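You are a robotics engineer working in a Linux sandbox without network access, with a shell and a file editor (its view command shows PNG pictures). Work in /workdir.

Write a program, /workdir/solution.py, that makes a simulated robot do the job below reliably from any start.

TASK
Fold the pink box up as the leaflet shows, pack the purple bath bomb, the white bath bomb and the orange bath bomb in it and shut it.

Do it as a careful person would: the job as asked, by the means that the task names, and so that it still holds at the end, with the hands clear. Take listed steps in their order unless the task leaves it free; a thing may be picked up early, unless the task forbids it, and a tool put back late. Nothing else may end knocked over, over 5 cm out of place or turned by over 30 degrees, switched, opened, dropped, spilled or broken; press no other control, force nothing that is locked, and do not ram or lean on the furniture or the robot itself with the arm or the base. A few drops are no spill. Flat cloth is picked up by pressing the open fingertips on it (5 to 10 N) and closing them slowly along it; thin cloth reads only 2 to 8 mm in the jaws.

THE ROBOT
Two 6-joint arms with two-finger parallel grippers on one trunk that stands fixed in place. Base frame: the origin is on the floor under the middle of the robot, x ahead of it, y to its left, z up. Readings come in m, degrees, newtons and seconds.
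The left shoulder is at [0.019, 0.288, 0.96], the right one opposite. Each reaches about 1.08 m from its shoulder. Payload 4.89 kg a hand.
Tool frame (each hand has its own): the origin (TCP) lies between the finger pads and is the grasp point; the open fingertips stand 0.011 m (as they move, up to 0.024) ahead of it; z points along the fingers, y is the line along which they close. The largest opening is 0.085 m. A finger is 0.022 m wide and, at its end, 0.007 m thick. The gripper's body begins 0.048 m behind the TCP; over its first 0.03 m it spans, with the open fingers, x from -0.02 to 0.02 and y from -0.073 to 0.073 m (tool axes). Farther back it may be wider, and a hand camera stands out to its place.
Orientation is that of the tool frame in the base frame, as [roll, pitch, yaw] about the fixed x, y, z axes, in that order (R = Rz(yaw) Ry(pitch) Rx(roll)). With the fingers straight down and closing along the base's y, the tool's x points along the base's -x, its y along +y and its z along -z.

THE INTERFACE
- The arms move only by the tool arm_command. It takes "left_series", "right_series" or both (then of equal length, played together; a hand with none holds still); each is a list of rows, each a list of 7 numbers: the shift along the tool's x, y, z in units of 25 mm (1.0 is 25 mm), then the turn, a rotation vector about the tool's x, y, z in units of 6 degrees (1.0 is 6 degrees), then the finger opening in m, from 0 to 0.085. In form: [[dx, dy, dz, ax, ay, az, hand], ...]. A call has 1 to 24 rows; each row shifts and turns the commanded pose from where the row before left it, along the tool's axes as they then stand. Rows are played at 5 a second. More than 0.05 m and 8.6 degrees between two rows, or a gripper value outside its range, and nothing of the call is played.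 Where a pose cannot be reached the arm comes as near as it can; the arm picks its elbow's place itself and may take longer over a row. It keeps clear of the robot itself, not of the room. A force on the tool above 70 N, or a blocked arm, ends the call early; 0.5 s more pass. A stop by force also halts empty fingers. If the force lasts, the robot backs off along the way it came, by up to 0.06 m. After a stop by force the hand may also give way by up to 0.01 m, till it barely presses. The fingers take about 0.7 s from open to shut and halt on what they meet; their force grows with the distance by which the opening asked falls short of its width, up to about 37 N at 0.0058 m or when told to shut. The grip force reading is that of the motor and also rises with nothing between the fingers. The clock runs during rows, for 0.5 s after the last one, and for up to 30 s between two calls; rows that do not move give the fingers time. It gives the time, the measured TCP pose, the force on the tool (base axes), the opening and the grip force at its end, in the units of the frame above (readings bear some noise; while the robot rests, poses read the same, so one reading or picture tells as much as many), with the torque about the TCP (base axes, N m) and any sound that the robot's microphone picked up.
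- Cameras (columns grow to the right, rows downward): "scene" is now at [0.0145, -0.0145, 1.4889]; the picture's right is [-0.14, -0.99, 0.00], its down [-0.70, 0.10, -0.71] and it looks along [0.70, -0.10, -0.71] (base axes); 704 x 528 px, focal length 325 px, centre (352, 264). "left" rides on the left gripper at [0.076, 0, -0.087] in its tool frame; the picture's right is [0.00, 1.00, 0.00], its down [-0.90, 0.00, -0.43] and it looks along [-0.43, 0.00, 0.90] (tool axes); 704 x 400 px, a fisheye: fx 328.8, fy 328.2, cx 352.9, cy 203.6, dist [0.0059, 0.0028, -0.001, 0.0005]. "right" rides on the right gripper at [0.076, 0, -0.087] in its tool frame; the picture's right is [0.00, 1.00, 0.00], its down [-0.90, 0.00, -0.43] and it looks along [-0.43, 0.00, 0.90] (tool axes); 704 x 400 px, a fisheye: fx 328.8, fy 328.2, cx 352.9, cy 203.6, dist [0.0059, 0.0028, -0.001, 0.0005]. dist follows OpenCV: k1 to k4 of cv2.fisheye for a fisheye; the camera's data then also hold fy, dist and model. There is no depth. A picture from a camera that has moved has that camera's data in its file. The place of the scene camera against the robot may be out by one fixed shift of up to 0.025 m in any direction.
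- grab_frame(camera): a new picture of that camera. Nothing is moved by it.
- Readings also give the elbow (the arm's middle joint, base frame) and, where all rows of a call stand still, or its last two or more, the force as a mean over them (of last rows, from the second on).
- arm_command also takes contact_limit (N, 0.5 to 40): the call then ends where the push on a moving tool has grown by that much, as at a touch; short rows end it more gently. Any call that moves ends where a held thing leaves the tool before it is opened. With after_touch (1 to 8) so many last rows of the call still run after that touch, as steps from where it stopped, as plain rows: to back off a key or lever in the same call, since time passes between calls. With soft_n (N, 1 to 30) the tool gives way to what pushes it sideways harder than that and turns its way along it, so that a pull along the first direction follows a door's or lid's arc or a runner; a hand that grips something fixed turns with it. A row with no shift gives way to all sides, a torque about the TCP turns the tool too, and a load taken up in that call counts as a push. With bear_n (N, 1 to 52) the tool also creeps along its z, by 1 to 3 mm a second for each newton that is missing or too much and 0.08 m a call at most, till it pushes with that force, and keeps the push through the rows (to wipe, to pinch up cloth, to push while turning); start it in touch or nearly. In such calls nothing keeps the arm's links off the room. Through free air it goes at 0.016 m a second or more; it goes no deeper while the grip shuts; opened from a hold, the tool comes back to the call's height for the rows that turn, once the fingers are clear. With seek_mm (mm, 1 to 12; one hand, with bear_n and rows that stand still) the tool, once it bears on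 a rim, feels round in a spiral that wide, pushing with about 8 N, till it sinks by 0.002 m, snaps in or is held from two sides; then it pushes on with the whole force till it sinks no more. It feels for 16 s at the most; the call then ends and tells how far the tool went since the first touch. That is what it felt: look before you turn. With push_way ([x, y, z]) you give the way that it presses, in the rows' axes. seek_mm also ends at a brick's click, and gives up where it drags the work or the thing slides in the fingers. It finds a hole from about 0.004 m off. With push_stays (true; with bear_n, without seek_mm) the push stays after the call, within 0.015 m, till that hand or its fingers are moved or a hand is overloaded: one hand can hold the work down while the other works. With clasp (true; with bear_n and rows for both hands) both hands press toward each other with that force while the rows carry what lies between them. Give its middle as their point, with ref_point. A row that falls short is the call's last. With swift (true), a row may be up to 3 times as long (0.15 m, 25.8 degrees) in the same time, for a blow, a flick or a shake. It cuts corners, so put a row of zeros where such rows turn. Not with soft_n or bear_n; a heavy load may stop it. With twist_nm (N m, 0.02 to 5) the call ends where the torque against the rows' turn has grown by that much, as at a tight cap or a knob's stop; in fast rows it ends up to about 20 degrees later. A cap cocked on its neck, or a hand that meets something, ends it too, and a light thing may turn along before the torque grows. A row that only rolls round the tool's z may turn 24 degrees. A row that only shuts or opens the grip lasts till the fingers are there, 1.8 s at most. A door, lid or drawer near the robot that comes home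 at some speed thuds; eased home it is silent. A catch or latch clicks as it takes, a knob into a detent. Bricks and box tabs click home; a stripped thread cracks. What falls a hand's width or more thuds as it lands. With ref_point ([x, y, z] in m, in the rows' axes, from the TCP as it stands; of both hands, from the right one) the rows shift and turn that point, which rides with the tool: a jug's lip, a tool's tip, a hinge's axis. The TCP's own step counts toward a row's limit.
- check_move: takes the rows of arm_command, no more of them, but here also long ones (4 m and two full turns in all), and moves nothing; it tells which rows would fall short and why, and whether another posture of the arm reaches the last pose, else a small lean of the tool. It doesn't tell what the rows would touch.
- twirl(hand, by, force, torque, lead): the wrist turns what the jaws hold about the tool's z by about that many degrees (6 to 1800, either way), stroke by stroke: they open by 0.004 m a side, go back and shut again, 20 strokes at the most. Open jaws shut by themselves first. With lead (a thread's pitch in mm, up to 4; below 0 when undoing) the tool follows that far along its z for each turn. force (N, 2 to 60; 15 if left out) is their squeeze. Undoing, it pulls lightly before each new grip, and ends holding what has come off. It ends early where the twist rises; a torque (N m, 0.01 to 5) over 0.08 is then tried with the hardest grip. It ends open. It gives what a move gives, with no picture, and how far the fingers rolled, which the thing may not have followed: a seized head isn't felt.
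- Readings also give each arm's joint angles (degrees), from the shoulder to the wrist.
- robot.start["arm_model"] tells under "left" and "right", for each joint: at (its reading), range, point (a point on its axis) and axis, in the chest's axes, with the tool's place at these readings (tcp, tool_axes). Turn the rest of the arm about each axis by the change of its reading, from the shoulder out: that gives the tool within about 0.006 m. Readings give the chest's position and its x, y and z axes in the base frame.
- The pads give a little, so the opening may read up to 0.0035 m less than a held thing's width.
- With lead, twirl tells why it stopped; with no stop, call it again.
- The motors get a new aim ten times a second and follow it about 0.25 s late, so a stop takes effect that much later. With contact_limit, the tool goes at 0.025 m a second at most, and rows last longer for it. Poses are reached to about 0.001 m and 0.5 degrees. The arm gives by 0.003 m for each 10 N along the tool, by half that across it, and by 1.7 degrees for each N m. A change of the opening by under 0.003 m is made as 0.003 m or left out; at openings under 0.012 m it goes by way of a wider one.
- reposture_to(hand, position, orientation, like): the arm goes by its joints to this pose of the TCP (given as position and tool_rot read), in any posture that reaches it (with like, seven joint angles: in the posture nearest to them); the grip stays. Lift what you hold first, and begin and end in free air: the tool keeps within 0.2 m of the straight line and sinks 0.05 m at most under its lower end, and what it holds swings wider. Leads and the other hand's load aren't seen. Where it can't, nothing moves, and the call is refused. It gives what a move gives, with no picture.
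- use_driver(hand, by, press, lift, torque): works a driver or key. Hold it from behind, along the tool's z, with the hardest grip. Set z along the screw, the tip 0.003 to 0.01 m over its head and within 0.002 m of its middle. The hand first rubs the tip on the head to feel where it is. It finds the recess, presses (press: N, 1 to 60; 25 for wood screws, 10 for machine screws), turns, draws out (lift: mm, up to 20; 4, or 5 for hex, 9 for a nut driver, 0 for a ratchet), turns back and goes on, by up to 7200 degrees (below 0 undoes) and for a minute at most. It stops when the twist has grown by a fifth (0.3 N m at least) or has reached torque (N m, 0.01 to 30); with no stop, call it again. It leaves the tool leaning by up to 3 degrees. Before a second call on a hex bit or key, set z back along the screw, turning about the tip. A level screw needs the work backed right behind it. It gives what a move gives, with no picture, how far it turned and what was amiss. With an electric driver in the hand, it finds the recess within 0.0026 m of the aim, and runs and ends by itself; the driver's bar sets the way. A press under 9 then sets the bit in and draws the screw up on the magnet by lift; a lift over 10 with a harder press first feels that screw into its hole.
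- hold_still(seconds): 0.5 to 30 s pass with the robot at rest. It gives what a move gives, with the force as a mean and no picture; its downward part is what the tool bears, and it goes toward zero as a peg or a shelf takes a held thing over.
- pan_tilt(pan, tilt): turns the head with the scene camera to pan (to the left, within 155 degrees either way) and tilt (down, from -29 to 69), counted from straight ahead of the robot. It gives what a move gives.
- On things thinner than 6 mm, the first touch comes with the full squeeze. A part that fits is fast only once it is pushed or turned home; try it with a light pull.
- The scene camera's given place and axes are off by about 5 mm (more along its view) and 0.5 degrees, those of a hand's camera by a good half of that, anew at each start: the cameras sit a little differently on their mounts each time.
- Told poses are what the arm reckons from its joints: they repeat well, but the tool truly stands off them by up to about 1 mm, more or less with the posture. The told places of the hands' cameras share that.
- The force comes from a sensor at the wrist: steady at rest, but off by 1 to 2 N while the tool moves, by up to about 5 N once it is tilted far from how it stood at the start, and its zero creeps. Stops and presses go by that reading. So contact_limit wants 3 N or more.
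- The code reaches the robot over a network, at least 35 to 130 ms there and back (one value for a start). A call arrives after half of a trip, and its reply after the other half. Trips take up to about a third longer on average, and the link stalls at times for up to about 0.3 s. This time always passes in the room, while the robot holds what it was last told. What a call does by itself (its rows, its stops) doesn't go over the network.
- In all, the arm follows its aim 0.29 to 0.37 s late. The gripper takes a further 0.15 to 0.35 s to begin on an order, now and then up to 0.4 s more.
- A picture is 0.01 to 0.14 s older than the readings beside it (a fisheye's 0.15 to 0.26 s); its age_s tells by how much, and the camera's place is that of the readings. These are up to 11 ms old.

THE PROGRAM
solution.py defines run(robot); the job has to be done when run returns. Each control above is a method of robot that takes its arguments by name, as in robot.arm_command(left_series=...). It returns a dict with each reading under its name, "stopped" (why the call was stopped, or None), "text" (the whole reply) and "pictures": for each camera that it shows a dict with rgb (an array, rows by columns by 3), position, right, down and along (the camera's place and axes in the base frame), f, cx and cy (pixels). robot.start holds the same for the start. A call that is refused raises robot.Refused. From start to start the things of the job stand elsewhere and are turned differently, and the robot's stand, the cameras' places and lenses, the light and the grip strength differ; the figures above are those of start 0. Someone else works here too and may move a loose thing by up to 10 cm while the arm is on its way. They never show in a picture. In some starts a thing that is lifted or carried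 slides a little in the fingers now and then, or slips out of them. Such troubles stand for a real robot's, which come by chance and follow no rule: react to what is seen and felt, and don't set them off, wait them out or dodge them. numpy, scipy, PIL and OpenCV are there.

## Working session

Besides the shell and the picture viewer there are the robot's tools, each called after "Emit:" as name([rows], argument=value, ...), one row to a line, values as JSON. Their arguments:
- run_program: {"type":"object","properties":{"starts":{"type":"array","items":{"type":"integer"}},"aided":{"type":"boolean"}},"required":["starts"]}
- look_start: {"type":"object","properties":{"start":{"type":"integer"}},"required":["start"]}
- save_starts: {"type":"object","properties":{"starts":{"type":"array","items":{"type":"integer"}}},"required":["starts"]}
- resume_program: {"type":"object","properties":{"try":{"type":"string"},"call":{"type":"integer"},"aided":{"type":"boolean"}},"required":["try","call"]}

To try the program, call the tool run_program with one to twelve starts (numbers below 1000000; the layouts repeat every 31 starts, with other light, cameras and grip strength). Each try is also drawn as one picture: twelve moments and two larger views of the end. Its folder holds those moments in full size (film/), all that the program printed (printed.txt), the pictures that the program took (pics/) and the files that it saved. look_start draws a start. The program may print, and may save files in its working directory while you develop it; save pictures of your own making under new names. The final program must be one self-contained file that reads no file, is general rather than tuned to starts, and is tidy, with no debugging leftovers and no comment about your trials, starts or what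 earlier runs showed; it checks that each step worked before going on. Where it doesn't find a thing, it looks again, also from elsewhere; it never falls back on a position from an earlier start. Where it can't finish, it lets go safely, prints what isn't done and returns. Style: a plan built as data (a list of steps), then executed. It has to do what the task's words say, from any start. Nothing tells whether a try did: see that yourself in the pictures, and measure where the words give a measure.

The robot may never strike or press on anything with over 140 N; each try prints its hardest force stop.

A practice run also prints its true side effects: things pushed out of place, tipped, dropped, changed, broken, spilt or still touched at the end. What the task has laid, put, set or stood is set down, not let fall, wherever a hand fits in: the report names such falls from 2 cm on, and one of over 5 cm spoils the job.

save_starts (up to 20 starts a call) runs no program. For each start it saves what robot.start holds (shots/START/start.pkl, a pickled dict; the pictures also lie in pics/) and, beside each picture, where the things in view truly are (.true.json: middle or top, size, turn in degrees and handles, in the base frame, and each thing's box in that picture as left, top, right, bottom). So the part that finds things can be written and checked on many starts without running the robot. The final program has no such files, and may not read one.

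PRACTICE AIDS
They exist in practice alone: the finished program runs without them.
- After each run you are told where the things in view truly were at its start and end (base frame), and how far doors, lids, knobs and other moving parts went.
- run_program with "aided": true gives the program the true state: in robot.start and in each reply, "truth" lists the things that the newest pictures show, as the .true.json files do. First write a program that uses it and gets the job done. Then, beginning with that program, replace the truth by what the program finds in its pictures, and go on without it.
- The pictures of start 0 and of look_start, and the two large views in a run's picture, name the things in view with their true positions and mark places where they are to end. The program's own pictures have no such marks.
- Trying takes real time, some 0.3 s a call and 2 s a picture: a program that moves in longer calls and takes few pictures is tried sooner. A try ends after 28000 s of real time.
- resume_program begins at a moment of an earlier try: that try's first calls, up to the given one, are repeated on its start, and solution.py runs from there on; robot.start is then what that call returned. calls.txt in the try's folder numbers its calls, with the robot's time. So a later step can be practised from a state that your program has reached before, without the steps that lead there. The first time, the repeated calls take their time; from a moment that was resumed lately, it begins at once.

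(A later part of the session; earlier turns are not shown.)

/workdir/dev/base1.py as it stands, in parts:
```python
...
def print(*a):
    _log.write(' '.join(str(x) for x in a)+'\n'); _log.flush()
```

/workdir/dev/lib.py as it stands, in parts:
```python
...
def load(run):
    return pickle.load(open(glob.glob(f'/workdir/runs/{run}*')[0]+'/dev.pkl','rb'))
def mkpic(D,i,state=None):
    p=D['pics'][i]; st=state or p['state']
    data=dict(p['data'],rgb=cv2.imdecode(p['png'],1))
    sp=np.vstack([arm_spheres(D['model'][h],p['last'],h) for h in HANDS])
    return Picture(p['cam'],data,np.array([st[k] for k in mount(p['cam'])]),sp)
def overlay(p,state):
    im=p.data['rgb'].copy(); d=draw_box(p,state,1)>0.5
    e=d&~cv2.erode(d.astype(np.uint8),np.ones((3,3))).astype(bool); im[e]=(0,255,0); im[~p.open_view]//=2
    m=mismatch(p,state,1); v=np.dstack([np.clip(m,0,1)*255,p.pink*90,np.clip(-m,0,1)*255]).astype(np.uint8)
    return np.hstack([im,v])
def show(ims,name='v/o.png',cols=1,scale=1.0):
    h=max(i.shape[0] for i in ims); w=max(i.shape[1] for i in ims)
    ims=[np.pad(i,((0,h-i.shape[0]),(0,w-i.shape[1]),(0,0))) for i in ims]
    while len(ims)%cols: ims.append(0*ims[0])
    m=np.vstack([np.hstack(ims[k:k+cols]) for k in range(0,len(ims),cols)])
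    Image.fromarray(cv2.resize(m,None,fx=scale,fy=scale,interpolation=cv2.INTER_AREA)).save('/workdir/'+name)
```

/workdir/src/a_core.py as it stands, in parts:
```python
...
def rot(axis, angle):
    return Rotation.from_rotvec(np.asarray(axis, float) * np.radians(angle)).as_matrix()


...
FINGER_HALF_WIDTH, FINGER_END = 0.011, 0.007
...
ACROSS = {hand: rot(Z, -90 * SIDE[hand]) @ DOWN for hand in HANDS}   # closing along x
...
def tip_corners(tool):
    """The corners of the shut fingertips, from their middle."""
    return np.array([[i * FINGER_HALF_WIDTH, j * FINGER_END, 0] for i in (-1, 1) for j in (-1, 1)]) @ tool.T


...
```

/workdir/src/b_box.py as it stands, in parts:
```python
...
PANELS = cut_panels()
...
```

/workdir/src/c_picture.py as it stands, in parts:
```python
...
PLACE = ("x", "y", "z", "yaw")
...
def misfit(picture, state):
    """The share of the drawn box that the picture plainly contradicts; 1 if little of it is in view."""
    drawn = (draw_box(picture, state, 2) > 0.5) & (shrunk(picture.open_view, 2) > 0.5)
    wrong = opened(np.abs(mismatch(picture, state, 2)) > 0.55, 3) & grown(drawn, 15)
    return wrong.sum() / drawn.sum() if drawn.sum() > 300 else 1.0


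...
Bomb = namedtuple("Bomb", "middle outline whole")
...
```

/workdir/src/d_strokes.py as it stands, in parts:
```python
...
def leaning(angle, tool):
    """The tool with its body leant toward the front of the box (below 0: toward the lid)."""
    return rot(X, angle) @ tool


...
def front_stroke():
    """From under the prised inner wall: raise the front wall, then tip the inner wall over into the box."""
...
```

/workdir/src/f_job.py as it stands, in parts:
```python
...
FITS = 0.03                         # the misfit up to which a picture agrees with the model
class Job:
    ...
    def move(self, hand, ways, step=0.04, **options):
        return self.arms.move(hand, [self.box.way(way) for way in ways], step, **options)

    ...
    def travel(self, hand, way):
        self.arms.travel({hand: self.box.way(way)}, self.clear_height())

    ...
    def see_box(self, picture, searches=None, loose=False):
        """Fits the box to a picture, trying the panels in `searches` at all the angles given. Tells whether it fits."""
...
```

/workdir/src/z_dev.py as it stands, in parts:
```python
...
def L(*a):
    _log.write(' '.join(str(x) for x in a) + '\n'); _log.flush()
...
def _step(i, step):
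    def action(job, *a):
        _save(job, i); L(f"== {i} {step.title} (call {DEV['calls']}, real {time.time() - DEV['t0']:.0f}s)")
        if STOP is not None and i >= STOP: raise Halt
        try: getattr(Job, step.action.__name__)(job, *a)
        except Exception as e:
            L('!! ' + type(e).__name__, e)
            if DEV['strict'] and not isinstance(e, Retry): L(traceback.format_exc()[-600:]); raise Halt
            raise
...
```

```bash
cd /workdir && cat runs/027*/log.txt | cut -c1-200; grep -n "^def run" -B48 -A25 runs/027*/solution.py | tail -80
```

```text
194s  r tip[   0.  -215.5   56.2] err[ 0.  -0.1 -0. ] F[ 0.   0.1 -0.7] g0.0 
196s  r tip[  -0.3 -187.4    6.4] err[-0.3 -0.1  0.2] F[ 0.1 -2.6  0.3] g0.0 
     {'fw': 2.0, 'iw': 29.8, 'lbe': 88.2, 'lfe': 88.0, 'ls': 86.6, 'rbe': 88.3, 'rfe': 86.8, 'rs': 87.0, 'wt': 3.1} box [0. 0. 1.] -0.0 0
201s up r tip[ -0.7 -82.7  81. ] err[-0.7 -0.6  1.1] F[ 1.2 -1.7  2. ] g0.0 
     {'fw': 84.5, 'iw': 37.1, 'lbe': 88.2, 'lfe': 89.0, 'ls': 86.6, 'rbe': 88.3, 'rfe': 89.0, 'rs': 86.8, 'wt': 7.3} box [0. 0. 1.] -0.0 0
206s ph240 r tip[ -0.7 -49.9  27. ] err[-0.7  2.4  1.3] F[1.5 5.3 1.3] g0.0 
     {'fw': 90.2, 'iw': 131.7, 'lbe': 88.2, 'lfe': 89.7, 'ls': 87.3, 'rbe': 88.3, 'rfe': 89.7, 'rs': 87.3, 'wt': 14.1} box [0. 0. 1.] -0.0 0
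207s -0.07 r tip[ -1.  -53.7  24.4] err[-1.   5.3  1.4] F[ 0.5 10.1  0.4] g0.0  dR0.9
     {'fw': 90.5, 'iw': 131.6, 'lbe': 88.2, 'lfe': 89.8, 'ls': 87.7, 'rbe': 88.3, 'rfe': 89.8, 'rs': 87.7, 'wt': 21.7} box [0. 0. 1.] -0.0 0
208s -0.076 r tip[ -1.4 -59.   23.4] err[-1.4  6.   0.4] F[ 0.1 12.  -1.8] g0.0  dR0.9
     {'fw': 90.5, 'iw': 129.6, 'lbe': 88.2, 'lfe': 89.8, 'ls': 88.1, 'lid': -0.5, 'rbe': 88.3, 'rfe': 89.8, 'rs': 88.1, 'wt': 32.0} box [ 0. -1.  1.] -0.0 0
210s -0.08 r tip[ -1.6 -62.8  21.8] err[-1.6  6.2 -1.2] F[-0.5 12.8 -3.4] g0.0  dR0.9
     {'fw': 90.6, 'iw': 127.4, 'lbe': 88.2, 'lfe': 89.9, 'ls': 88.4, 'lid': -0.5, 'rbe': 88.3, 'rfe': 89.9, 'rs': 88.4, 'wt': 41.2} box [ 0. -1.  1.] -0.0 0
211s -0.083 r tip[ -1.7 -65.6  21.7] err[-1.7  6.4 -1.3] F[-0.1 12.8 -3.7] g0.0  dR0.9
     {'fw': 90.6, 'iw': 125.7, 'lbe': 88.2, 'lfe': 89.9, 'ls': 88.6, 'lid': -0.5, 'rbe': 88.3, 'rfe': 89.9, 'rs': 88.6, 'wt': 47.4} box [ 0. -1.  1.] -0.0 0
212s -0.083 r tip[ -1.5 -67.5  21. ] err[-1.5  4.5  2. ] F[-0.   8.7  1.9] g0.0 
     {'fw': 90.6, 'iw': 123.7, 'lbe': 88.2, 'lfe': 90.0, 'ls': 88.7, 'lid': -0.5, 'rbe': 88.3, 'rfe': 90.0, 'rs': 88.7, 'wt': 52.8} box [ 0. -2.  1.] -0.0 0
214s -0.083 r tip[ -1.1 -68.5  18.1] err[-1.1  3.5  3.1] F[-2.   5.9  5.8] g0.0 
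     {'fw': 90.6, 'iw': 121.8, 'lbe': 88.2, 'lfe': 90.0, 'ls': 88.8, 'lid': -0.5, 'rbe': 88.3, 'rfe': 90.0, 'rs': 88.8, 'wt': 56.9} box [ 0. -2.  1.] -0.0 0
215s -0.083 r tip[ -1.1 -68.7  17.8] err[-1.1  3.3  6.8] F[-4.6  5.7 13. ] g0.0 
     {'fw': 90.5, 'iw': 120.4, 'lbe': 88.2, 'lfe': 90.0, 'ls': 88.8, 'lid': -0.5, 'rbe': 88.3, 'rfe': 90.0, 'rs': 88.8, 'wt': 58.8} box [ 0. -2.  1.] -0.0 0
216s -0.083 r tip[ -0.8 -69.   16.1] err[-0.8  3.   9.1] F[-6.2  5.5 16.3] g0.0 
     {'fw': 89.8, 'iw': 105.8, 'lbe': 88.2, 'lfe': 89.6, 'ls': 88.7, 'lid': -0.5, 'rbe': 88.3, 'rfe': 89.6, 'rs': 88.8, 'wt': 74.4} box [ 0. -2.  1.] -0.0 0
217s -0.083 r tip[ -0.7 -69.   15.3] err[-0.7  3.  12.3] F[-5.6  4.6 22.7] g0.0  heard: click, click
     {'fw': 89.6, 'iw': 99.7, 'lbe': 88.2, 'lfe': 89.6, 'ls': 88.7, 'lid': -0.5, 'rbe': 88.3, 'rfe': 89.6, 'rs': 88.8, 'wt': 80.7} box [ 0. -2.  1.] -0.0 0
     left {'fw': 89.6, 'iw': 99.7, 'lbe': 88.2, 'lfe': 89.6, 'ls': 88.7, 'lid': -0.5, 'rbe': 88.3, 'rfe': 89.6, 'rs': 88.8, 'wt': 80.7} box [ 0. -2.  1.] -0.0 0
220s  r tip[ -0.7 -38.8  16.2] err[-0.7  0.2  0.2] F[-0.  -0.3  0.5] g0.0 
     {'fw': 89.5, 'iw': 99.2, 'lbe': 88.2, 'lfe': 89.6, 'ls': 88.7, 'lid': -0.5, 'rbe': 88.3, 'rfe': 89.6, 'rs': 88.8, 'wt': 79.9} box [ 0. -2.  1.] -0.0 0
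     left {'fw': 89.5, 'iw': 99.2, 'lbe': 88.2, 'lfe': 89.6, 'ls': 88.7, 'lid': -0.5, 'rbe': 88.3, 'rfe': 89.6, 'rs': 88.8, 'wt': 79.9} box [ 0. -2.  1.] -0.0 0
223-    b.path(h,[(pt(r*cosd(first-10),r*sind(first-10)),),(pt(r,r*sind(first-10)-0.01),),(pt(L+0.006,0.008),)],step=0.02); b.ang()
224-    rho=L-0.009
225-    def at(a):
226-        r=np.interp(a,[0,60],[L-0.008,rho]); k=np.interp(a,[60,100],[0,1])
227-        return (pt(r*cosd(a)+k*T/2*sind(a),0.001+r*sind(a)-k*T/2*cosd(a)),)
228-    b.path(h,[at(a) for a in np.arange(15,143,7.5)],tag='over'); b.ang()
229-    goal=at(peak)[0]; q=goal.copy()
230-    b.path(h,[at(a) for a in np.arange(147,peak+1,6)]+[(q,)],tag='over'); b.ang()
231-    for i in range(3):
232-        e=b.tipnow(h)-goal
233-        if e[2]<0.001: break
234-        q=q-np.clip(e,-0.006,0.006); b.go(h,q,tag='over'); b.ang()
235-    b.last=b.r.hold_still(seconds=10); b.note(b.last); b.log(h,'held'); b.ang()
236-    b.path(h,[at(a) for a in np.linspace(peak,90,6)[1:]]+[(pt(0.02,rho+0.004),),(pt(0.03,0.09),)],step=0.02); b.ang()
237-def ear2(b,h,sx,sy,R,gap=0.02,a0=-45):
238-    def pt(xa,dy,z,g): return (np.array([sx*(xa+g/2),sy*(0.083+dy),z]),R,g)
239-    g=0.06; z=0.019; r=0.042
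240-    cor=lambda a: pt(0.0815+0.0015*cosd(a)-r*sind(a)+0.011,r*cosd(a)+0.011+0.0015*sind(a),z,g)
241-    b.go(h,*pt(0.145,0.035,0.10,g)); b.sync(h)
242-    b.go(h,*pt(0.145,0.035,z,g))
243-    b.path(h,[cor(a) for a in range(a0,91,15)],step=0.008,tag='ear1'); b.ang()
244-    b.path(h,[pt(0.052,0.003,z,0.045)]*3+[pt(0.052,0.003,z,0.034)]*3+[pt(0.052,-0.02,z+0.003,0.034)],step=0.006,tag='ear2'); b.ang()
245-    z+=0.003
246-    b.path(h,[pt(0.084-k,-0.02,z,k) for k in np.linspace(0.030,gap,4)]+[pt(0.084-gap,-0.02,z,gap)]*20,tag='ear3'); b.ang()
247-    b.path(h,[pt(0.084-k,-0.02,z,k) for k in np.linspace(gap,0.034,4)]+[pt(0.050,-0.0,z,0.034),pt(0.050,0.025,z+0.005,0.034),pt(0.055,0.035,0.10,0.034)],step=0.015,tag='out'); b.ang()
248-def A(y,z,g,l):
249-    R=lean(l)@DOWN; return (np.array([0,y,z])-R[:,1]*g/2,R,g)
250-def O(y,z,g,l): return A(y-0.007*cosd(l),z-0.007*sind(l),g,l)
251-def raise_(b,h):
252-    b.path(h,[O(-0.205,0.045,0.0,25),O(-0.195,0.0075,0.0,25),O(-0.177,0.008,0.0,25)],step=0.012); b.ang()
253-    b.path(h,[O(-0.0865-r*cosd(a),r*sind(a),0,25) for a,r in [(15,.086),(30,.083),(45,.083),(60,.084),(75,.085),(90,.085),(100,0.085)]],step=0.008,tag='up'); b.ang()
254-    for ph,l in [(135,25),(150,25),(165,25),(180,20),(195,15),(210,10),(225,5),(240,0)]:
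255-        s=0.037; y=-0.083-s*cosd(ph)+0.0014*sind(ph)*-1; z=0.057+s*sind(ph)-0.0014*cosd(ph)
256-        k=np.interp(ph,[180-l,200],[0,0.014])
257-        b.path(h,[O(y+k*cosd(l),z+k*sind(l),0,l)],step=0.006,tag=f'ph{ph}'); b.ang()
258-RX=rot(Z,90)@DOWN
259-def OX(y,z,l,k=1,g=0.0):
260-    """k=1: the +y corner of the tip at (y,z); k=-1: the -y corner"""
261-    return (np.array([0,y-k*0.011*cosd(l),z-k*0.011*sind(l)]),lean(l)@RX,g)
262-def raise2(b,h):
263-    b.path(h,[OX(-0.205,0.06,20)]); b.sync(h)
264-    b.path(h,[OX(-0.195,0.010,20),OX(-0.177,0.010,20)],step=0.012); b.ang()
265-    b.path(h,[OX(-0.0865-r*cosd(a),r*sind(a),20) for a,r in [(15,.086),(30,.083),(45,.083),(60,.084),(75,.085),(90,.085),(100,0.085)]],step=0.008,tag='up'); b.ang()
266-    way=[]
267-    for ph,l,k in [(135,20,1),(150,15,1),(165,10,1),(180,0,0),(195,0,-1),(210,0,-1),(225,0,-1),(240,0,-1)]:
268-        s=0.037; y=-0.083-s*cosd(ph)+0.0014*sind(ph)*-1; z=0.057+s*sind(ph)-0.0014*cosd(ph)
269-        way.append(OX(y,z,l,k))
270-    b.path(h,way,step=0.006,tag=f'ph{ph}'); b.ang()
271:def run(robot):
272-    b=Bot(robot); b.boxframe(); h='right'
273-    raise2(b,h)
274-    for y,z in [(-0.070,0.023),(-0.076,0.023),(-0.080,0.023),(-0.083,0.023),(-0.083,0.019),(-0.083,0.015),(-0.083,0.011),(-0.083,0.007),(-0.083,0.003)]:
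275-        b.path(h,[OX(y,z,0,-1)],step=0.003,tag=f'{y}'); b.ang()
276-    b.snap('left')
277-    b.path('right',[OX(-0.05,0.016,0,-1)],step=0.005); b.ang(); b.snap('left')
```

View /workdir/runs/043_start5/film.png

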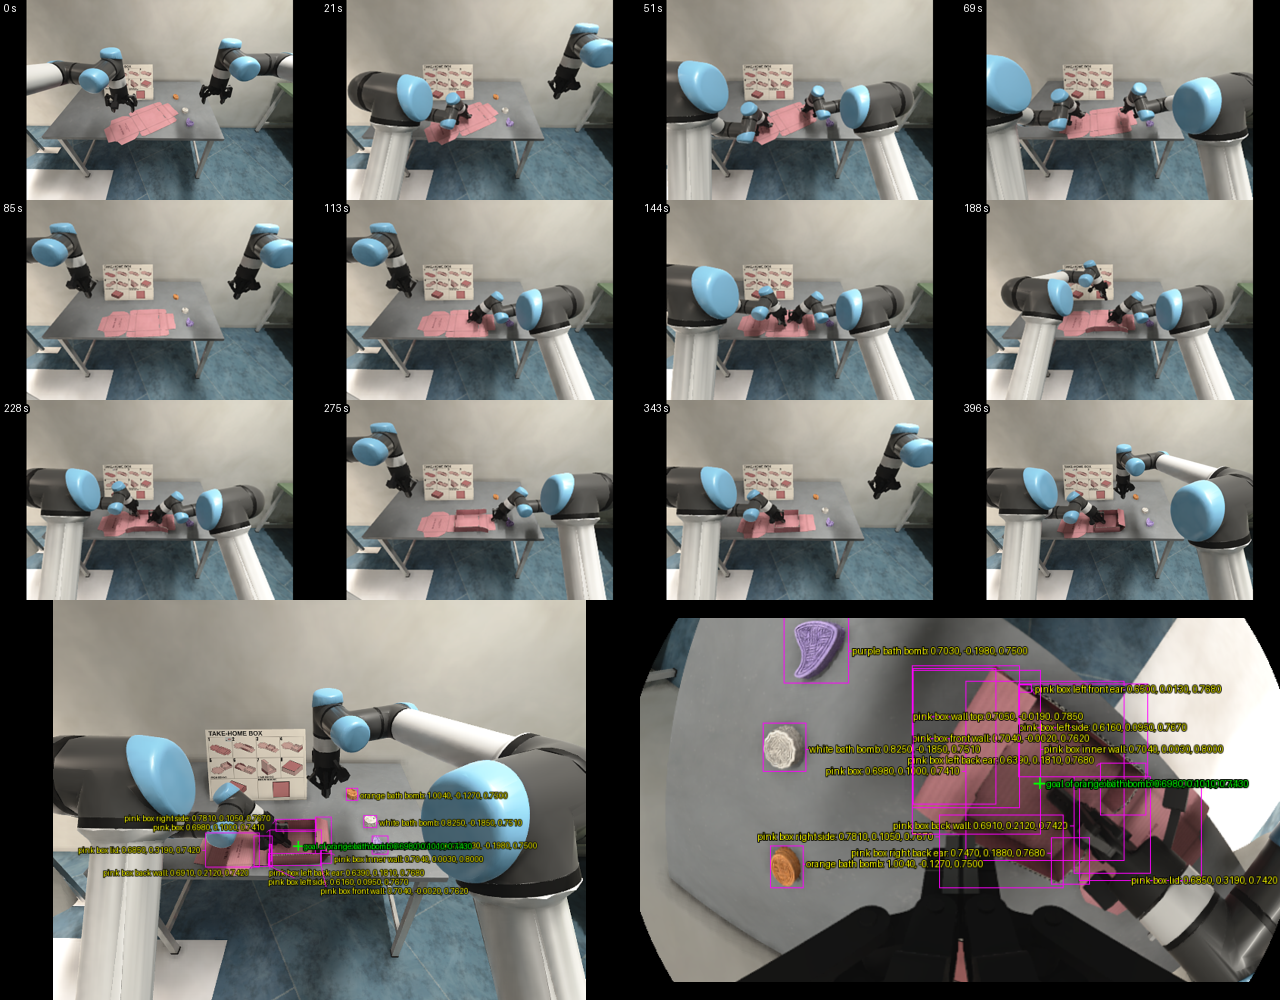

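```bash
cd /workdir && for r in 024 025 026; do echo "## $r"; grep -n "^def run" -A14 runs/$r*/solution.py | cut -c1-220; tail -32 runs/$r*/log.txt | cut -c1-190 | sed "s/'lbe.*'rs': [0-9.]*,//"; done; ls runs/027*/pics
```

```text
## 024
258:def run(robot):
259-    b=Bot(robot); b.boxframe(); refresh(b)
260-    press(b,'right',(0,0.0),lean(40)@DOWN)
261-    RL=lean(-18)@rot(Z,-90)@DOWN
262-    flap2(b,'left',(-0.0815,0.02),(-1,0),0.0512,RL,150); b.boxframe()
263-    flap2(b,'left',(0.0815,0.02),(1,0),0.0512,RL,150); refresh(b)
264-    RE=rot(Y,-12)@lean(-15)@rot(Z,-90)@DOWN
265-    ear2(b,'left',1,1,RE); b.boxframe()
266-    ear2(b,'left',-1,1,lean(-15)@rot(Z,-90)@DOWN); b.snap('left')
267-    lift(b,'right'); b.go('right',[0,-0.12,0.12],lean(15)@rot(Z,90)@DOWN,0.06); b.snap('right'); b.boxframe()
268-    press(b,'left',(0,0.02),lean(-35)@DOWN); b.boxframe()
269-    RE=lean(15)@rot(Z,90)@DOWN
270-    ear2(b,'right',1,-1,rot(Y,-12)@RE); b.boxframe()
271-    ear2(b,'right',-1,-1,RE); b.snap('right'); b.boxframe()
272-    inner1(b,'right'); b.snap('right')
155s  r tip[-173.2 -119.4   97.7] err[ 1.8 -1.4 -2.3] F[ 0.1 -1.   0.3] g60.0 
156s  r tip[-176.  -117.8   19.1] err[-1.   0.2  0.1] F[ 0.1 -0.2  0.6] g60.0 
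161s ear1 r tip[-81.4 -96.1  18.8] err[-0.9 -0.6 -0.2] F[ 0.2 -1.3  0.6] g60.0 
     {'lbe': 88.2, 'lfe': 88.2, 'ls': 87.0, 'rbe': 88.3, 'rfe': 86.9, 'rs': 87.0} box [-0. -0.  1.] -0.1 0
164s ear2 r tip[-70.3 -63.3  21.6] err[-1.3 -0.3 -0.4] F[ 0.3 -1.5  0.1] g34.4 
     {'lbe': 88.2, 'lfe': 136.4, 'ls': 84.7, 'rbe': 88.3, 'rfe': 86.9, 'rs': 87.0} box [-0. -0.  1.] -0.1 0
170s ear3 r tip[-75.  -63.7  22. ] err[-1.  -0.7 -0. ] F[ 0.5 -0.2  0.6] g20.0 
     {'lbe': 88.2, 'lfe': 151.9, 'ls': 87.2, 'rbe': 88.3, 'rfe': 86.9, 'rs': 87.0} box [ 1. -0.  1.] -0.1 0
174s out r tip[ -73.2 -118.8   99.7] err[-1.2 -0.8 -0.3] F[-0.  -0.6  0.1] g34.0 
     {'lbe': 88.2, 'lfe': 88.0, 'ls': 86.6, 'rbe': 88.3, 'rfe': 86.9, 'rs': 87.0} box [ 1. -0.  1.] -0.1 0
     right {'lbe': 88.2, 'lfe': 88.0, 'ls': 86.6, 'rbe': 88.3, 'rfe': 86.9, 'rs': 87.0} box [ 1. -0.  1.] -0.1 0
177s  r tip[  -0.9 -205.1   89.3] err[-0.9 -0.7 -0.7] F[-0.5  0.6 -0.3] g0.0 
178s  r tip[  -1.2 -205.5    3.7] err[-1.2 -1.1 -0.3] F[-0.2  0.   0.3] g0.0 
180s edge r tip[  -0.4 -198.5    0.5] err[-0.4 -5.1  1.7] F[ -0.  -10.3   5. ] g0.0 
     {'lbe': 88.2, 'lfe': 88.0, 'ls': 86.6, 'rbe': 88.3, 'rfe': 86.9, 'rs': 87.0} box [ 0. -0.  1.] -0.1 0
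182s arc5 r tip[  -0.6 -197.8    1.9] err[-0.6 -5.9 -1.1] F[  1.9 -12.7   0. ] g0.0  dR0.8
     {'iw': 0.5,  'wt': 0.5} box [ 0. -0.  1.] -0.1 0
183s arc10 r tip[  -0.5 -196.7    6.1] err[-0.5 -6.7 -0.8] F[  0.4 -15.2   0.9] g0.0  dR1.0
     {'iw': 2.8,  'wt': 2.7} box [0. 1. 1.] -0.1 0
184s arc20 r tip[  -0.5 -194.3   14.5] err[-0.5 -7.9  0.4] F[ -1.5 -17.5   3.1] g0.0  dR1.1
     {'iw': 8.2,  'wt': 7.7} box [0. 1. 1.] -0.1 0
185s arc30 r tip[  -0.1 -190.8   22.4] err[-0.1 -8.   1.4] F[ -2.4 -18.9   5.7] g0.0  dR1.2
     {'iw': 13.2,  'wt': 11.9} box [0. 1. 1.] -0.1 0
187s arc40 r tip[  -0.1 -186.3   29.5] err[-0.1 -8.3  2.5] F[ -1.9 -18.5   9.3] g0.0  dR1.2
     {'iw': 21.7,  'wt': 13.6} box [0. 2. 1.] -0.1 0
188s arc50 r tip[  -0.2 -179.5   36.7] err[-0.2 -7.2  4.6] F[ -3.7 -16.2  13.4] g0.0  dR1.0
     {'iw': 38.1,  'wt': 9.7} box [0. 2. 1.] -0.1 0
189s arc60 r tip[  -0.1 -171.6   42.2] err[-0.1 -5.7  6.1] F[ -3.6 -12.8  16.4] g0.0  dR0.8
     {'iw': 53.8,  'wt': 5.7} box [0. 2. 1.] -0.1 0
191s  r tip[  -0.7 -215.    44.4] err[-0.7 -0.6 -0.6] F[-0.2 -0.1  0.2] g0.0 
     {'iw': 23.4,  'wt': 0.6} box [0. 2. 1.] -0.1 0
     right {'iw': 23.4,  'wt': 0.6} box [0. 2. 1.] -0.1 0
## 025
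258:def run(robot):
259-    b=Bot(robot); b.boxframe()
260-    raise_(b,'right'); b.snap('right'); b.snap('left')
261-    b.last=robot.hold_still(seconds=10); b.note(b.last); b.log('right','held'); b.ang()
262-    b.path('right',[O(-0.04,0.06,0,15),O(-0.06,0.10,0,25),O(-0.12,0.11,0,25)],step=0.015); b.ang(); b.snap('right')
194s  r tip[  -0.3 -183.8    4.7] err[-0.3 -0.5 -0.4] F[-0.5 -2.   0.5] g0.0 
     {'fw': 2.6, 'iw': 31.3,  'wt': 3.7} box [0. 0. 1.] -0.0 0
198s up r tip[  0.3 -78.2  81.1] err[ 0.3 -0.1  0.3] F[ 0.6 -2.   1.6] g0.0 
     {'fw': 83.5, 'iw': 38.0,  'wt': 7.5} box [0. 0. 1.] -0.0 0
200s ph135 r tip[  0.4 -64.3  81.4] err[ 0.4 -0.2  0.2] F[-0.2 -2.6  1.2] g0.0 
     {'fw': 90.5, 'iw': 39.1,  'wt': 8.5} box [0. 0. 1.] -0.0 0
201s ph150 r tip[  0.3 -59.1  75.1] err[ 0.3 -1.1  1.3] F[ 0.  -3.7  2.6] g0.0 
     {'fw': 90.5, 'iw': 48.4,  'wt': 12.6} box [0. 0. 1.] -0.0 0
202s ph165 r tip[  0.5 -52.2  67.9] err[ 0.5 -1.1  1.6] F[ 0.5 -3.9  3.7] g0.0 
     {'fw': 90.5, 'iw': 53.7,  'wt': 23.6} box [0. 0. 1.] -0.0 0
204s ph180 r tip[  0.7 -45.5  60.8] err[0.7 0.5 2.4] F[ 0.7 -2.9  4.1] g0.0 
     {'fw': 90.5, 'iw': 57.6,  'wt': 32.8} box [0. 0. 1.] -0.0 0
205s ph195 r tip[  0.2 -41.9  51.8] err[0.2 0.2 1.7] F[ 1.4 -1.6  4.1] g0.0 
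     {'fw': 90.5, 'iw': 67.8,  'wt': 35.9} box [0. 0. 1.] -0.0 0
206s ph210 r tip[  0.3 -42.   42. ] err[0.3 1.3 1.1] F[-0.1 -0.3  3.6] g0.0 
     {'fw': 90.5, 'iw': 81.3,  'wt': 36.3} box [0. 0. 1.] -0.0 0
207s ph225 r tip[  0.5 -47.7  34.2] err[0.5 1.1 1.7] F[0.1 0.5 4.3] g0.0 
     {'fw': 89.2, 'iw': 96.2,  'wt': 36.3} box [0. 0. 1.] -0.0 0
208s ph240 r tip[  0.4 -54.1  26.8] err[0.4 2.1 1.1] F[0.5 2.8 2.6] g0.0 
     {'fw': 88.9, 'iw': 115.2,  'wt': 33.1} box [0. 0. 1.] -0.0 0
     right {'fw': 88.9, 'iw': 115.2,  'wt': 33.1} box [0. 0. 1.] -0.0 0
     left {'fw': 88.9, 'iw': 115.2,  'wt': 33.1} box [0. 0. 1.] -0.0 0
219s held r tip[  0.3 -54.4  26.7] F[-0.3  2.   2.8] g0.0 
     {'fw': 88.9, 'iw': 115.5,  'wt': 33.1} box [0. 0. 1.] -0.0 0
222s  r tip[   0.2 -126.   107. ] err[ 0.2  0.4 -0. ] F[-0.1  0.   0.2] g0.0 
     {'fw': 51.1, 'iw': 68.5,  'wt': 17.3} box [0. 0. 1.] -0.0 0
     right {'fw': 51.1, 'iw': 68.5,  'wt': 17.3} box [0. 0. 1.] -0.0 0
## 026
258:def run(robot):
259-    b=Bot(robot); b.boxframe(); h='right'
260-    for y,z in [(-0.062,0.022),(-0.068,0.019),(-0.072,0.017),(-0.075,0.016),(-0.078,0.015),(-0.081,0.014),(-0.084,0.013)]:
261-        b.path(h,[O(y+0.014,z,0,0)],step=0.003,tag=f'{y}'); b.ang()
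262-    b.snap('left')
263-    b.path('right',[O(-0.05,0.016,0,0)],step=0.005); b.ang(); b.snap('left')
210s -0.062 r tip[ -0.1 -55.4  22.4] err[-0.1 -0.4  0.4] F[-0.4  1.9  3.3] g0.0 
     {'fw': 89.7, 'iw': 121.1,  'wt': 33.0} box [0. 0. 1.] -0.2 0
211s -0.068 r tip[ -0.1 -58.8  20.1] err[-0.1  2.2  1.1] F[2.3 7.4 3.2] g0.0 
     {'fw': 90.3, 'iw': 124.8,  'wt': 36.6} box [0. 0. 1.] -0.2 0
212s -0.072 r tip[ -0.2 -61.5  18.3] err[-0.2  3.5  1.3] F[-0.4  9.5  3.2] g0.0 
     {'fw': 90.5, 'iw': 124.8,  'wt': 43.8} box [0. 0. 1.] -0.2 0
214s -0.075 r tip[ -0.2 -63.   17.9] err[-0.2  5.   1.9] F[ 0.6 15.8  3.5] g0.0 
     {'fw': 90.4, 'iw': 123.5,  'wt': 48.3} box [ 0. -1.  1.] -0.2 0
215s -0.078 r tip[ -0.4 -64.1  17.6] err[-0.4  6.9  2.6] F[ 1.5 19.6  5.4] g0.0 
     {'fw': 90.4, 'iw': 123.0,  'wt': 49.0} box [ 0. -1.  1.] -0.2 0
216s -0.081 r tip[ -0.6 -65.7  17.6] err[-0.6  8.3  3.6] F[ 1.6 24.1  7.4] g0.0 
     {'fw': 90.4, 'iw': 122.7,  'wt': 49.5} box [ 0. -3.  1.] -0.2 0
217s -0.084 r tip[ -0.8 -67.2  17.4] err[-0.8  9.8  4.4] F[ 0.1 27.9  9.6] g0.0 
     {'fw': 90.3, 'iw': 122.4,  'wt': 49.9} box [ 0. -4.  1.] -0.2 0
     left {'fw': 90.3, 'iw': 122.4,  'wt': 50.0} box [ 0. -4.  1.] -0.2 0
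219s  r tip[ -0.6 -58.5  15.4] err[-0.6 -1.5 -0.6] F[-0.4  0.8  1.7] g0.0 
     {'fw': 89.3, 'iw': 115.4,  'wt': 42.5} box [ 0. -4.  1.] -0.2 0
     left {'fw': 89.3, 'iw': 115.4,  'wt': 42.5} box [ 0. -4.  1.] -0.2 0
100_right.json
100_right.png
116_left.json
116_left.png
118_left.json
118_left.png
```

```bash
cd /workdir && cat > dev/x1.py <<'E'
def _ff(y,z,lean,phi):
    tool=leaning(lean,rot(Z,phi)@ACROSS['right']); c=tip_corners(tool)
    return np.array([0,y-c[:,1].min(),z]),tool,0.0
def lock_front(self):
    under, over = front_stroke()
    self.travel("right", under[0])
    self.move("right", under[1:], 0.012)
    self.move("right", over, 0.008)
    for depth,lean,phi in ((.081,3,0),(.083,3,0),(.083,6,0),(.080,0,15),(.083,0,15),(.086,0,0),(.086,3,0)):
        L('>>',depth,lean,phi)
        self.move("right",[_ff(-0.072,0.027,lean,phi),_ff(-depth,0.026,lean,phi)],0.004)
        self.move("right",[_ff(-depth,0.018,lean,phi)],0.003)
        self.move("right",[_ff(-depth,0.011,lean,phi)],0.003)
        self.move("right",[_ff(-0.072,0.02,lean,phi)],0.003)
    raise Halt
Job.lock_front=lock_front
E
./build strict stop=9 resume=043_start5:145 extra=dev/x1.py
```

```text
1695 lines 225442 bytes
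```

Emit:
resume_program(try="043_start5", call=145, aided=true)

```text
start 5: the program ran to its end; ended at 420 s after 32 calls; force stops 0; side effects: kueh box is still touched; kueh box inner is still touched; picture: runs/044_start5/film.png
truly, at the start (base frame, m): pink box middle [0.76, 0.071, 0.741], turned 31.0 degrees; purple bath bomb middle [0.703, -0.198, 0.75], turned -72.0 degrees; pink box inside top [0.759, 0.073, 0.743], turned 31.0 degrees; white bath bomb middle [0.825, -0.185, 0.751], turned 148.0 degrees; orange bath bomb middle [1.004, -0.127, 0.75], turned -159.0 degrees; pink box left lid wing middle [0.562, 0.211, 0.741], turned to 0.0 degrees (shut 90.0, open 0.0); pink box left back ear middle [0.611, 0.111, 0.741], turned to 0.0 degrees (shut 90.0, open 0.0); pink box lid middle [0.646, 0.258, 0.741], turned to -0.0 degrees (shut 90.0, open 0.0); pink box lid flap middle [0.593, 0.346, 0.741], turned to 0.0 degrees (shut 90.0, open 0.0); pink box back wall middle [0.702, 0.167, 0.741], turned to -0.0 degrees (shut 90.0, open 0.0); pink box left side middle [0.669, 0.015, 0.741], turned to 0.0 degrees (shut 90.0, open 0.0); pink box right lid wing middle [0.727, 0.312, 0.741], turned to 0.0 degrees (shut 90.0, open 0.0); pink box left front ear middle [0.727, -0.081, 0.741], turned to -0.0 degrees (shut 90.0, open 0.0); pink box right back ear middle [0.793, 0.222, 0.741], turned to 0.0 degrees (shut 90.0, open 0.0); pink box right side middle [0.852, 0.127, 0.741], turned to -0.0 degrees (shut 90.0, open 0.0)
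truly, at the end (base frame, m): pink box middle [0.698, 0.099, 0.741], turned 3.0 degrees; purple bath bomb middle [0.703, -0.198, 0.75], turned -72.0 degrees; pink box inside top [0.698, 0.101, 0.743], turned 3.0 degrees; white bath bomb middle [0.825, -0.185, 0.751], turned 148.0 degrees; orange bath bomb middle [1.004, -0.127, 0.75], turned -159.0 degrees; pink box inner wall middle [0.703, 0.025, 0.773], turned to 115.6 degrees (shut 90.0, open 0.0); pink box wall top middle [0.703, 0.015, 0.795], turned to 47.7 degrees (shut 90.0, open 0.0); pink box front wall middle [0.703, 0.012, 0.767], turned to 89.3 degrees (shut 90.0, open 0.0); pink box left front ear middle [0.651, 0.013, 0.767], turned to 89.6 degrees (shut 90.0, open 0.0); pink box right front ear middle [0.755, 0.019, 0.767], turned to 89.6 degrees (shut 90.0, open 0.0); pink box left back ear middle [0.64, 0.18, 0.767], turned to 87.4 degrees (shut 90.0, open 0.0); pink box right back ear middle [0.746, 0.187, 0.767], turned to 87.3 degrees (shut 90.0, open 0.0); pink box back wall middle [0.691, 0.211, 0.742], turned to 0.5 degrees (shut 90.0, open 0.0); pink box left side middle [0.617, 0.094, 0.767], turned to 89.6 degrees (shut 90.0, open 0.0); pink box right side middle [0.78, 0.104, 0.767], turned to 89.5 degrees (shut 90.0, open 0.0); pink box lid middle [0.685, 0.318, 0.742], turned to -0.5 degrees (shut 90.0, open 0.0)
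truly, parts that move: pink box left lid wing turns from 90 (shut) to 0 (open) degrees: 0 at the start, 0 to 0.3 on the way, 0.3 at the end; pink box left back ear turns from 90 (shut) to 0 (open) degrees: 0 at the start, -33.1 to 151.9 on the way, 87.4 at the end; pink box lid turns from 90 (shut) to 0 (open) degrees: -0 at the start, -0.5 to 0.1 on the way, -0.5 at the end; pink box lid flap turns from 90 (shut) to 0 (open) degrees: 0 at the start, 0 to 0.3 on the way, 0.2 at the end; pink box back wall turns from 90 (shut) to 0 (open) degrees: -0 at the start, -0.1 to 0.5 on the way, 0.5 at the end; pink box left side turns from 90 (shut) to 0 (open) degrees: 0 at the start, 0 to 148 on the way, 89.6 at the end; pink box right lid wing turns from 90 (shut) to 0 (open) degrees: 0 at the start, 0 to 0.4 on the way, 0.4 at the end; pink box left front ear turns from 90 (shut) to 0 (open) degrees: -0 at the start, -33.1 to 154.6 on the way, 89.6 at the end
```

```bash
cd /workdir; ./lg | cut -c1-150
```

```text
#### /workdir/runs/044_start5
== 8 roll the front wall over and lock it (call 145, real 351s)
  146 366s travel<travel r[0.2 -215.2 56.3] F[-0.2 -1.2 1.5] g0 ns:87 fs:87 nbe:87 nfe:90 fbe:87 ffe:92 iw:23
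  147 368s lock_front<action r[-0.2 -188.3 6.4] F[-0.1 -3.7 1.5] g0 FW:1 wt:3 iw:29
  148 374s lock_front<action r[-0.2 -60.7 72.1] F[-0.6 -3.3 3.9] g0 FW:90 wt:14 iw:52
  149 377s lock_front<action r[-0.6 -53.1 24.7] F[1.8 11.8 0.4] g0 fs:88 ffe:90 wt:20 iw:133
>> 0.081 3 0
  150 379s lock_front<action r[-1.2 -62.5 25.4] F[1.0 17.0 -3.2] g0 ns:88 wt:35 iw:130
  151 380s lock_front<action r[-0.8 -65.5 22.6] F[-2.3 8.7 7.0] g0 fs:89 wt:46 iw:126
  152 381s lock_front<action r[0.1 -66.2 16.9] F[-0.9 7.4 9.6] g0 wt:52 iw:123
  153 383s lock_front<action r[0.0 -60.1 20.7] F[-0.8 1.7 -0.2] g0 wt:41
>> 0.083 3 0
  154 385s lock_front<action r[-0.2 -66.0 26.7] F[2.8 16.1 -3.0] g0 wt:44 iw:127
  155 386s lock_front<action r[-0.2 -67.7 23.4] F[-1.0 11.1 7.8] g0 wt:53 iw:123
  156 387s lock_front<action r[0.0 -67.7 18.1] F[-1.8 11.0 11.3] g0 wt:55 iw:122
  157 389s lock_front<action r[0.1 -59.9 21.5] F[-0.8 1.6 0.2] g0 FW:90 wt:44 iw:120
>> 0.083 6 0
  158 390s lock_front<action r[-0.7 -66.2 26.4] F[0.5 13.3 -3.3] g0 FW:91 wt:46 iw:126
  159 392s lock_front<action r[-0.2 -66.5 24.6] F[-1.6 12.5 8.9] g0 wt:50 iw:124
  160 393s lock_front<action r[-0.1 -66.0 19.5] F[-1.7 14.4 14.0] g0 wt:51 iw:123
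  161 395s lock_front<action r[0.2 -60.7 21.4] F[0.8 0.9 1.1] g0 wt:44 iw:120
>> 0.08 0 15
  162 397s lock_front<action r[-0.9 -64.7 26.5] F[0.8 6.7 -1.7] g0 wt:42 iw:126
  163 398s lock_front<action r[-0.2 -65.4 21.2] F[-0.5 4.6 4.3] g0 wt:47 iw:125
  164 399s lock_front<action r[-0.3 -66.1 14.4] F[0.2 4.2 3.4] g0 ns:89 wt:51 iw:124
  165 401s lock_front<action r[0.3 -59.2 21.2] F[-0.6 1.3 -0.2] g0 FW:89 wt:44 iw:118
>> 0.083 0 15
  166 403s lock_front<action r[-0.6 -65.6 26.6] F[0.5 12.1 -3.3] g0 FW:91 iw:127
  167 404s lock_front<action r[-0.0 -67.5 22.4] F[0.7 7.2 5.4] g0 wt:52 iw:124
  168 405s lock_front<action r[-0.3 -67.8 17.2] F[-0.9 7.3 9.8] g0 wt:56 iw:122
  169 407s lock_front<action r[0.4 -59.4 21.6] F[0.5 1.0 0.1] g0 FW:89 wt:45 iw:117
>> 0.086 0 0
  170 409s lock_front<action r[-0.5 -67.8 26.4] F[0.7 16.6 -0.2] g0 FW:91 wt:49 iw:126
  171 410s lock_front<action r[-0.1 -69.5 23.8] F[-1.5 11.9 7.5] g0 wt:57 iw:122
  172 411s lock_front<action r[-0.1 -69.8 17.2] F[-2.4 11.8 10.3] g0 box[0.6 -2.0]-0.1 fs:90 wt:59 iw:121
  173 413s lock_front<action r[0.6 -60.9 21.0] F[-0.7 0.6 0.4] g0 box[0.6 -2.0]-0.1 FW:89 wt:48 iw:116
>> 0.086 3 0
  174 415s lock_front<action r[-0.5 -68.4 25.9] F[2.9 18.8 0.3] g0 box[0.6 -2.3]-0.2 FW:91 wt:51 iw:124
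  175 416s lock_front<action r[-0.1 -68.7 24.8] F[-3.3 16.4 9.7] g0 box[0.6 -2.5]-0.2 wt:55 iw:122
  176 418s lock_front<action r[0.5 -68.7 18.2] F[-1.0 16.1 11.1] g0 box[0.5 -2.6]-0.2 wt:56 iw:120
  177 420s lock_front<action r[0.2 -60.6 20.7] F[-1.2 0.3 -0.1] g0 box[0.5 -2.6]-0.2 FW:89 wt:48 iw:116
!! Halt 
Traceback (most recent call last):
  File "solution.py", line 1674, in action
    try: getattr(Job, step.action.__name__)(job, *a)
         ~~~~~~~~~~~~~~~~~~~~~~~~~~~~~~~~~~^^^^^^^^^
  File "solution.py", line 1558, in lock_front
    raise Halt
<run_path>.Halt

== end real 435s {'ns': 89.6, 'fs': 89.5, 'nbe': 87.4, 'nfe': 89.6, 'fbe': 87.3, 'ffe': 89.6, 'FW': 89.3, 'wt': 47.7, 'iw': 115.6, 'BW': 0.5, 'lid': -
```

```bash
cd /workdir && cat > dev/x1.py <<'E'
def front_jaws(y, z, share=1.0):
    tool, gap = leaning(-2 * share, rot(Y, -30 * share) @ rot(Z, -12 * share) @ ACROSS["right"]), 0.07 * share
    return np.array([0, y, z]) - tool @ (FINGER_HALF_WIDTH, gap / 2, 0), tool, gap
def lock_front(self):
    under, over = front_stroke()
    self.travel("right", under[0])
    self.move("right", under[1:], 0.012)
    self.move("right", over[:-2], 0.008)
    self.move("right", [front_jaws(-0.058, 0.032, s) for s in np.linspace(0, 1, 9)], 0.008)
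    self.arms.sounds=''
    for y,z in ((-.066,.030),(-.072,.026),(-.076,.022),(-.079,.018),(-.081,.014),(-.082,.010),(-.083,.006),(-.083,.002)):
        self.move("right",[front_jaws(y,z)],0.003)
        if self.arms.sounds.count('click')>1: break
    self.move("right",[front_jaws(-0.072,0.03)],0.003)
    self.move("right",[front_jaws(-0.055,0.04)],0.003)
    raise Halt
Job.lock_front=lock_front
E
./build strict stop=9 resume=043_start5:145 extra=dev/x1.py
```

```text
1696 lines 225567 bytes
```

Emit:
resume_program(try="043_start5", call=145, aided=true)

```text
start 5: the program ran to its end; ended at 393 s after 14 calls; force stops 0; side effects: kueh box is still touched; picture: runs/045_start5/film.png
truly, at the start (base frame, m): pink box middle [0.76, 0.071, 0.741], turned 31.0 degrees; purple bath bomb middle [0.703, -0.198, 0.75], turned -72.0 degrees; pink box inside top [0.759, 0.073, 0.743], turned 31.0 degrees; white bath bomb middle [0.825, -0.185, 0.751], turned 148.0 degrees; orange bath bomb middle [1.004, -0.127, 0.75], turned -159.0 degrees; pink box left lid wing middle [0.562, 0.211, 0.741], turned to 0.0 degrees (shut 90.0, open 0.0); pink box left back ear middle [0.611, 0.111, 0.741], turned to 0.0 degrees (shut 90.0, open 0.0); pink box lid middle [0.646, 0.258, 0.741], turned to -0.0 degrees (shut 90.0, open 0.0); pink box lid flap middle [0.593, 0.346, 0.741], turned to 0.0 degrees (shut 90.0, open 0.0); pink box back wall middle [0.702, 0.167, 0.741], turned to -0.0 degrees (shut 90.0, open 0.0); pink box left side middle [0.669, 0.015, 0.741], turned to 0.0 degrees (shut 90.0, open 0.0); pink box right lid wing middle [0.727, 0.312, 0.741], turned to 0.0 degrees (shut 90.0, open 0.0); pink box left front ear middle [0.727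, -0.081, 0.741], turned to -0.0 degrees (shut 90.0, open 0.0); pink box right back ear middle [0.793, 0.222, 0.741], turned to 0.0 degrees (shut 90.0, open 0.0); pink box right side middle [0.852, 0.127, 0.741], turned to -0.0 degrees (shut 90.0, open 0.0)
truly, at the end (base frame, m): pink box middle [0.698, 0.102, 0.741], turned 4.0 degrees; purple bath bomb middle [0.703, -0.198, 0.75], turned -72.0 degrees; pink box inside top [0.698, 0.103, 0.743], turned 4.0 degrees; white bath bomb middle [0.825, -0.185, 0.751], turned 148.0 degrees; orange bath bomb middle [1.004, -0.127, 0.75], turned -159.0 degrees; pink box wall top middle [0.704, 0.018, 0.793], turned to 80.1 degrees (shut 90.0, open 0.0); pink box inner wall middle [0.703, 0.022, 0.768], turned to 99.0 degrees (shut 90.0, open 0.0); pink box front wall middle [0.704, 0.015, 0.767], turned to 89.5 degrees (shut 90.0, open 0.0); pink box right front ear middle [0.756, 0.022, 0.767], turned to 89.6 degrees (shut 90.0, open 0.0); pink box left back ear middle [0.64, 0.183, 0.767], turned to 87.4 degrees (shut 90.0, open 0.0); pink box right back ear middle [0.746, 0.19, 0.767], turned to 87.3 degrees (shut 90.0, open 0.0); pink box left front ear middle [0.651, 0.015, 0.767], turned to 89.6 degrees (shut 90.0, open 0.0); pink box back wall middle [0.691, 0.214, 0.742], turned to 0.2 degrees (shut 90.0, open 0.0); pink box left side middle [0.617, 0.096, 0.767], turned to 89.7 degrees (shut 90.0, open 0.0); pink box right side middle [0.78, 0.107, 0.767], turned to 89.7 degrees (shut 90.0, open 0.0); pink box lid middle [0.684, 0.321, 0.742], turned to -0.3 degrees (shut 90.0, open 0.0)
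truly, parts that move: pink box left lid wing turns from 90 (shut) to 0 (open) degrees: 0 at the start, 0 to 0 on the way, 0 at the end; pink box left back ear turns from 90 (shut) to 0 (open) degrees: 0 at the start, 0 to 87.4 on the way, 87.4 at the end; pink box lid turns from 90 (shut) to 0 (open) degrees: -0 at the start, -0.3 to -0 on the way, -0.3 at the end; pink box lid flap turns from 90 (shut) to 0 (open) degrees: 0 at the start, 0 to 0 on the way, 0 at the end; pink box back wall turns from 90 (shut) to 0 (open) degrees: -0 at the start, -0 to 0.3 on the way, 0.2 at the end; pink box left side turns from 90 (shut) to 0 (open) degrees: 0 at the start, 0 to 89.7 on the way, 89.7 at the end; pink box right lid wing turns from 90 (shut) to 0 (open) degrees: 0 at the start, 0 to 0 on the way, 0 at the end; pink box left front ear turns from 90 (shut) to 0 (open) degrees: -0 at the start, -0 to 90.1 on the way, 89.6 at the end
```

```bash
cd /workdir && sed -i "s/if DEV\['strict'\] and not isinstance(e, Retry): L(traceback.format_exc()\[-600:\]); raise Halt/if not isinstance(e, (Trouble, Halt)): L(traceback.format_exc()[-900:])\n            if DEV['strict'] and not isinstance(e, Retry): raise Halt/" src/z_dev.py; ./lg | cut -c1-170
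```

```text
#### /workdir/runs/045_start5
== 8 roll the front wall over and lock it (call 145, real 1s)
  146 366s travel<travel r[0.3 -215.4 56.7] F[-0.2 -1.3 1.5] g0 ns:87 fs:87 nbe:87 nfe:90 fbe:87 ffe:92 iw:23
  147 368s lock_front<action r[-0.3 -187.7 6.4] F[-0.2 -3.9 1.4] g0 FW:1 wt:3 iw:30
  148 373s lock_front<action r[-0.8 -60.4 71.4] F[1.0 -3.3 3.8] g0 FW:90 wt:14 iw:53
  149 376s lock_front<action r[-1.3 -43.8 33.2] F[-0.5 0.8 3.6] g0 ffe:89 FW:88 wt:13 iw:120
  150 379s lock_front<action r[29.9 -53.2 50.6] F[0.4 4.0 1.4] g71 fs:88 wt:9 iw:128
  151 380s lock_front<action r[30.2 -59.2 48.3] F[2.3 8.2 0.1] g71 FW:90 wt:11 iw:135
  152 381s lock_front<action r[30.4 -63.4 45.5] F[2.1 13.1 1.2] g71 ns:89 fs:89 wt:20 iw:134
  153 382s lock_front<action r[30.3 -67.1 42.8] F[1.3 13.4 3.8] g71 wt:31 iw:131
  154 384s lock_front<action r[30.1 -70.5 40.2] F[-1.4 11.5 7.0] g70 wt:45 iw:126
  155 386s lock_front<action r[31.1 -73.7 38.6] F[5.1 9.3 7.2] g72 wt:54 iw:124
  156 388s lock_front<action r[31.1 -73.9 37.4] F[0.3 10.7 15.6] g72 ns:90 fs:90 wt:57 iw:121
  157 389s lock_front<action r[31.2 -73.9 36.9] F[2.8 12.9 20.2] g72 wt:59 iw:120
  158 390s lock_front<action r[31.1 -73.8 35.0] F[2.0 12.5 21.8] g72 wt:78 iw:101
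  159 393s lock_front<action r[32.1 -70.4 40.3] F[2.0 1.7 -0.5] g69 wt:80 iw:99 heard: click, click stopped in row 9 (right hand): the held thing left the tool; the comma
!! Trouble stopped in row 9 (right hand): the held thing left the tool; the commanded pose is now the measured one
^^^^^^^^^^^^^^^^^^^^^^^
  File "solution.py", line 1044, in move
    return self.arms.move(hand, [self.box.way(way) for way in ways], step, **options)
           ~~~~~~~~~~~~~~^^^^^^^^^^^^^^^^^^^^^^^^^^^^^^^^^^^^^^^^^^^^^^^^^^^^^^^^^^^^
  File "solution.py", line 182, in move
    return self.play({hand: ways}, step, **options)
           ~~~~~~~~~^^^^^^^^^^^^^^^^^^^^^^^^^^^^^^^
  File "solution.py", line 178, in play
    raise Trouble(stopped or "a pose is out of reach")
<run_path>.Trouble: stopped in row 9 (right hand): the held thing left the tool; the commanded pose is now the measured one

== end real 43s {'ns': 89.7, 'fs': 89.7, 'nbe': 87.4, 'nfe': 89.6, 'fbe': 87.3, 'ffe': 89.6, 'FW': 89.5, 'wt': 80.1, 'iw': 99.0, 'BW': 0.2, 'lid': -0.3}
```

```bash
cd /workdir && cat > dev/ov.py <<'E'
exec(open('/workdir/dev/lib.py').read())
# ov.py run call,call,... [true] : overlays; state = the one after the fit (that of the next picture) or the true one
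D=load(sys.argv[1]); P=D['pics']; ims=[]
for c in map(int,sys.argv[2].split(',')):
    i=min(range(len(P)),key=lambda k:abs(P[k]['call']-c)); p=mkpic(D,i); st=dict(P[i]['state'])
    if 'fit' in sys.argv:
        job=Job.__new__(Job); job.state=st; job.carrying=False; job.bombs={k:Bomb(*b) for k,b in P[i]['bombs'].items()}; FITS=1
        job.see_box(p,P[i].get('searches')); st=job.state
    else:
        st.update(P[i]['angles'])
        if P[i]['frame']: st.update(zip(PLACE,P[i]['frame']))
    print(P[i]['call'],P[i]['cam'],round(float(misfit(p,st)),4),{k:(round(st[k]),round(P[i]['angles'].get(k,-99))) for k in PANELS if abs(st[k])>2}); ims.append(overlay(p,st))
show(ims)
E
python3 dev/ov.py 043 88,137,156
```

```text
88 left 0.0049 {'near side': (88, 88), 'near back ear': (-16, -16), 'near front ear': (-16, -16), 'far side': (86, 86), 'far back ear': (-12, -12), 'far front ear': (-12, -12)}
137 right 0.0252 {'near side': (87, 87), 'near back ear': (87, 87), 'near front ear': (90, 90), 'far side': (87, 87), 'far back ear': (87, 87), 'far front ear': (92, 92)}
156 right 0.0316 {'front wall': (52, 52), 'wall top': (29, 29), 'inner wall': (72, 72), 'near side': (88, 88), 'near back ear': (87, 87), 'near front ear': (89, 89), 'far side': (87, 87), 'far back ear': (87, 87), 'far front ear': (89, 89)}
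```

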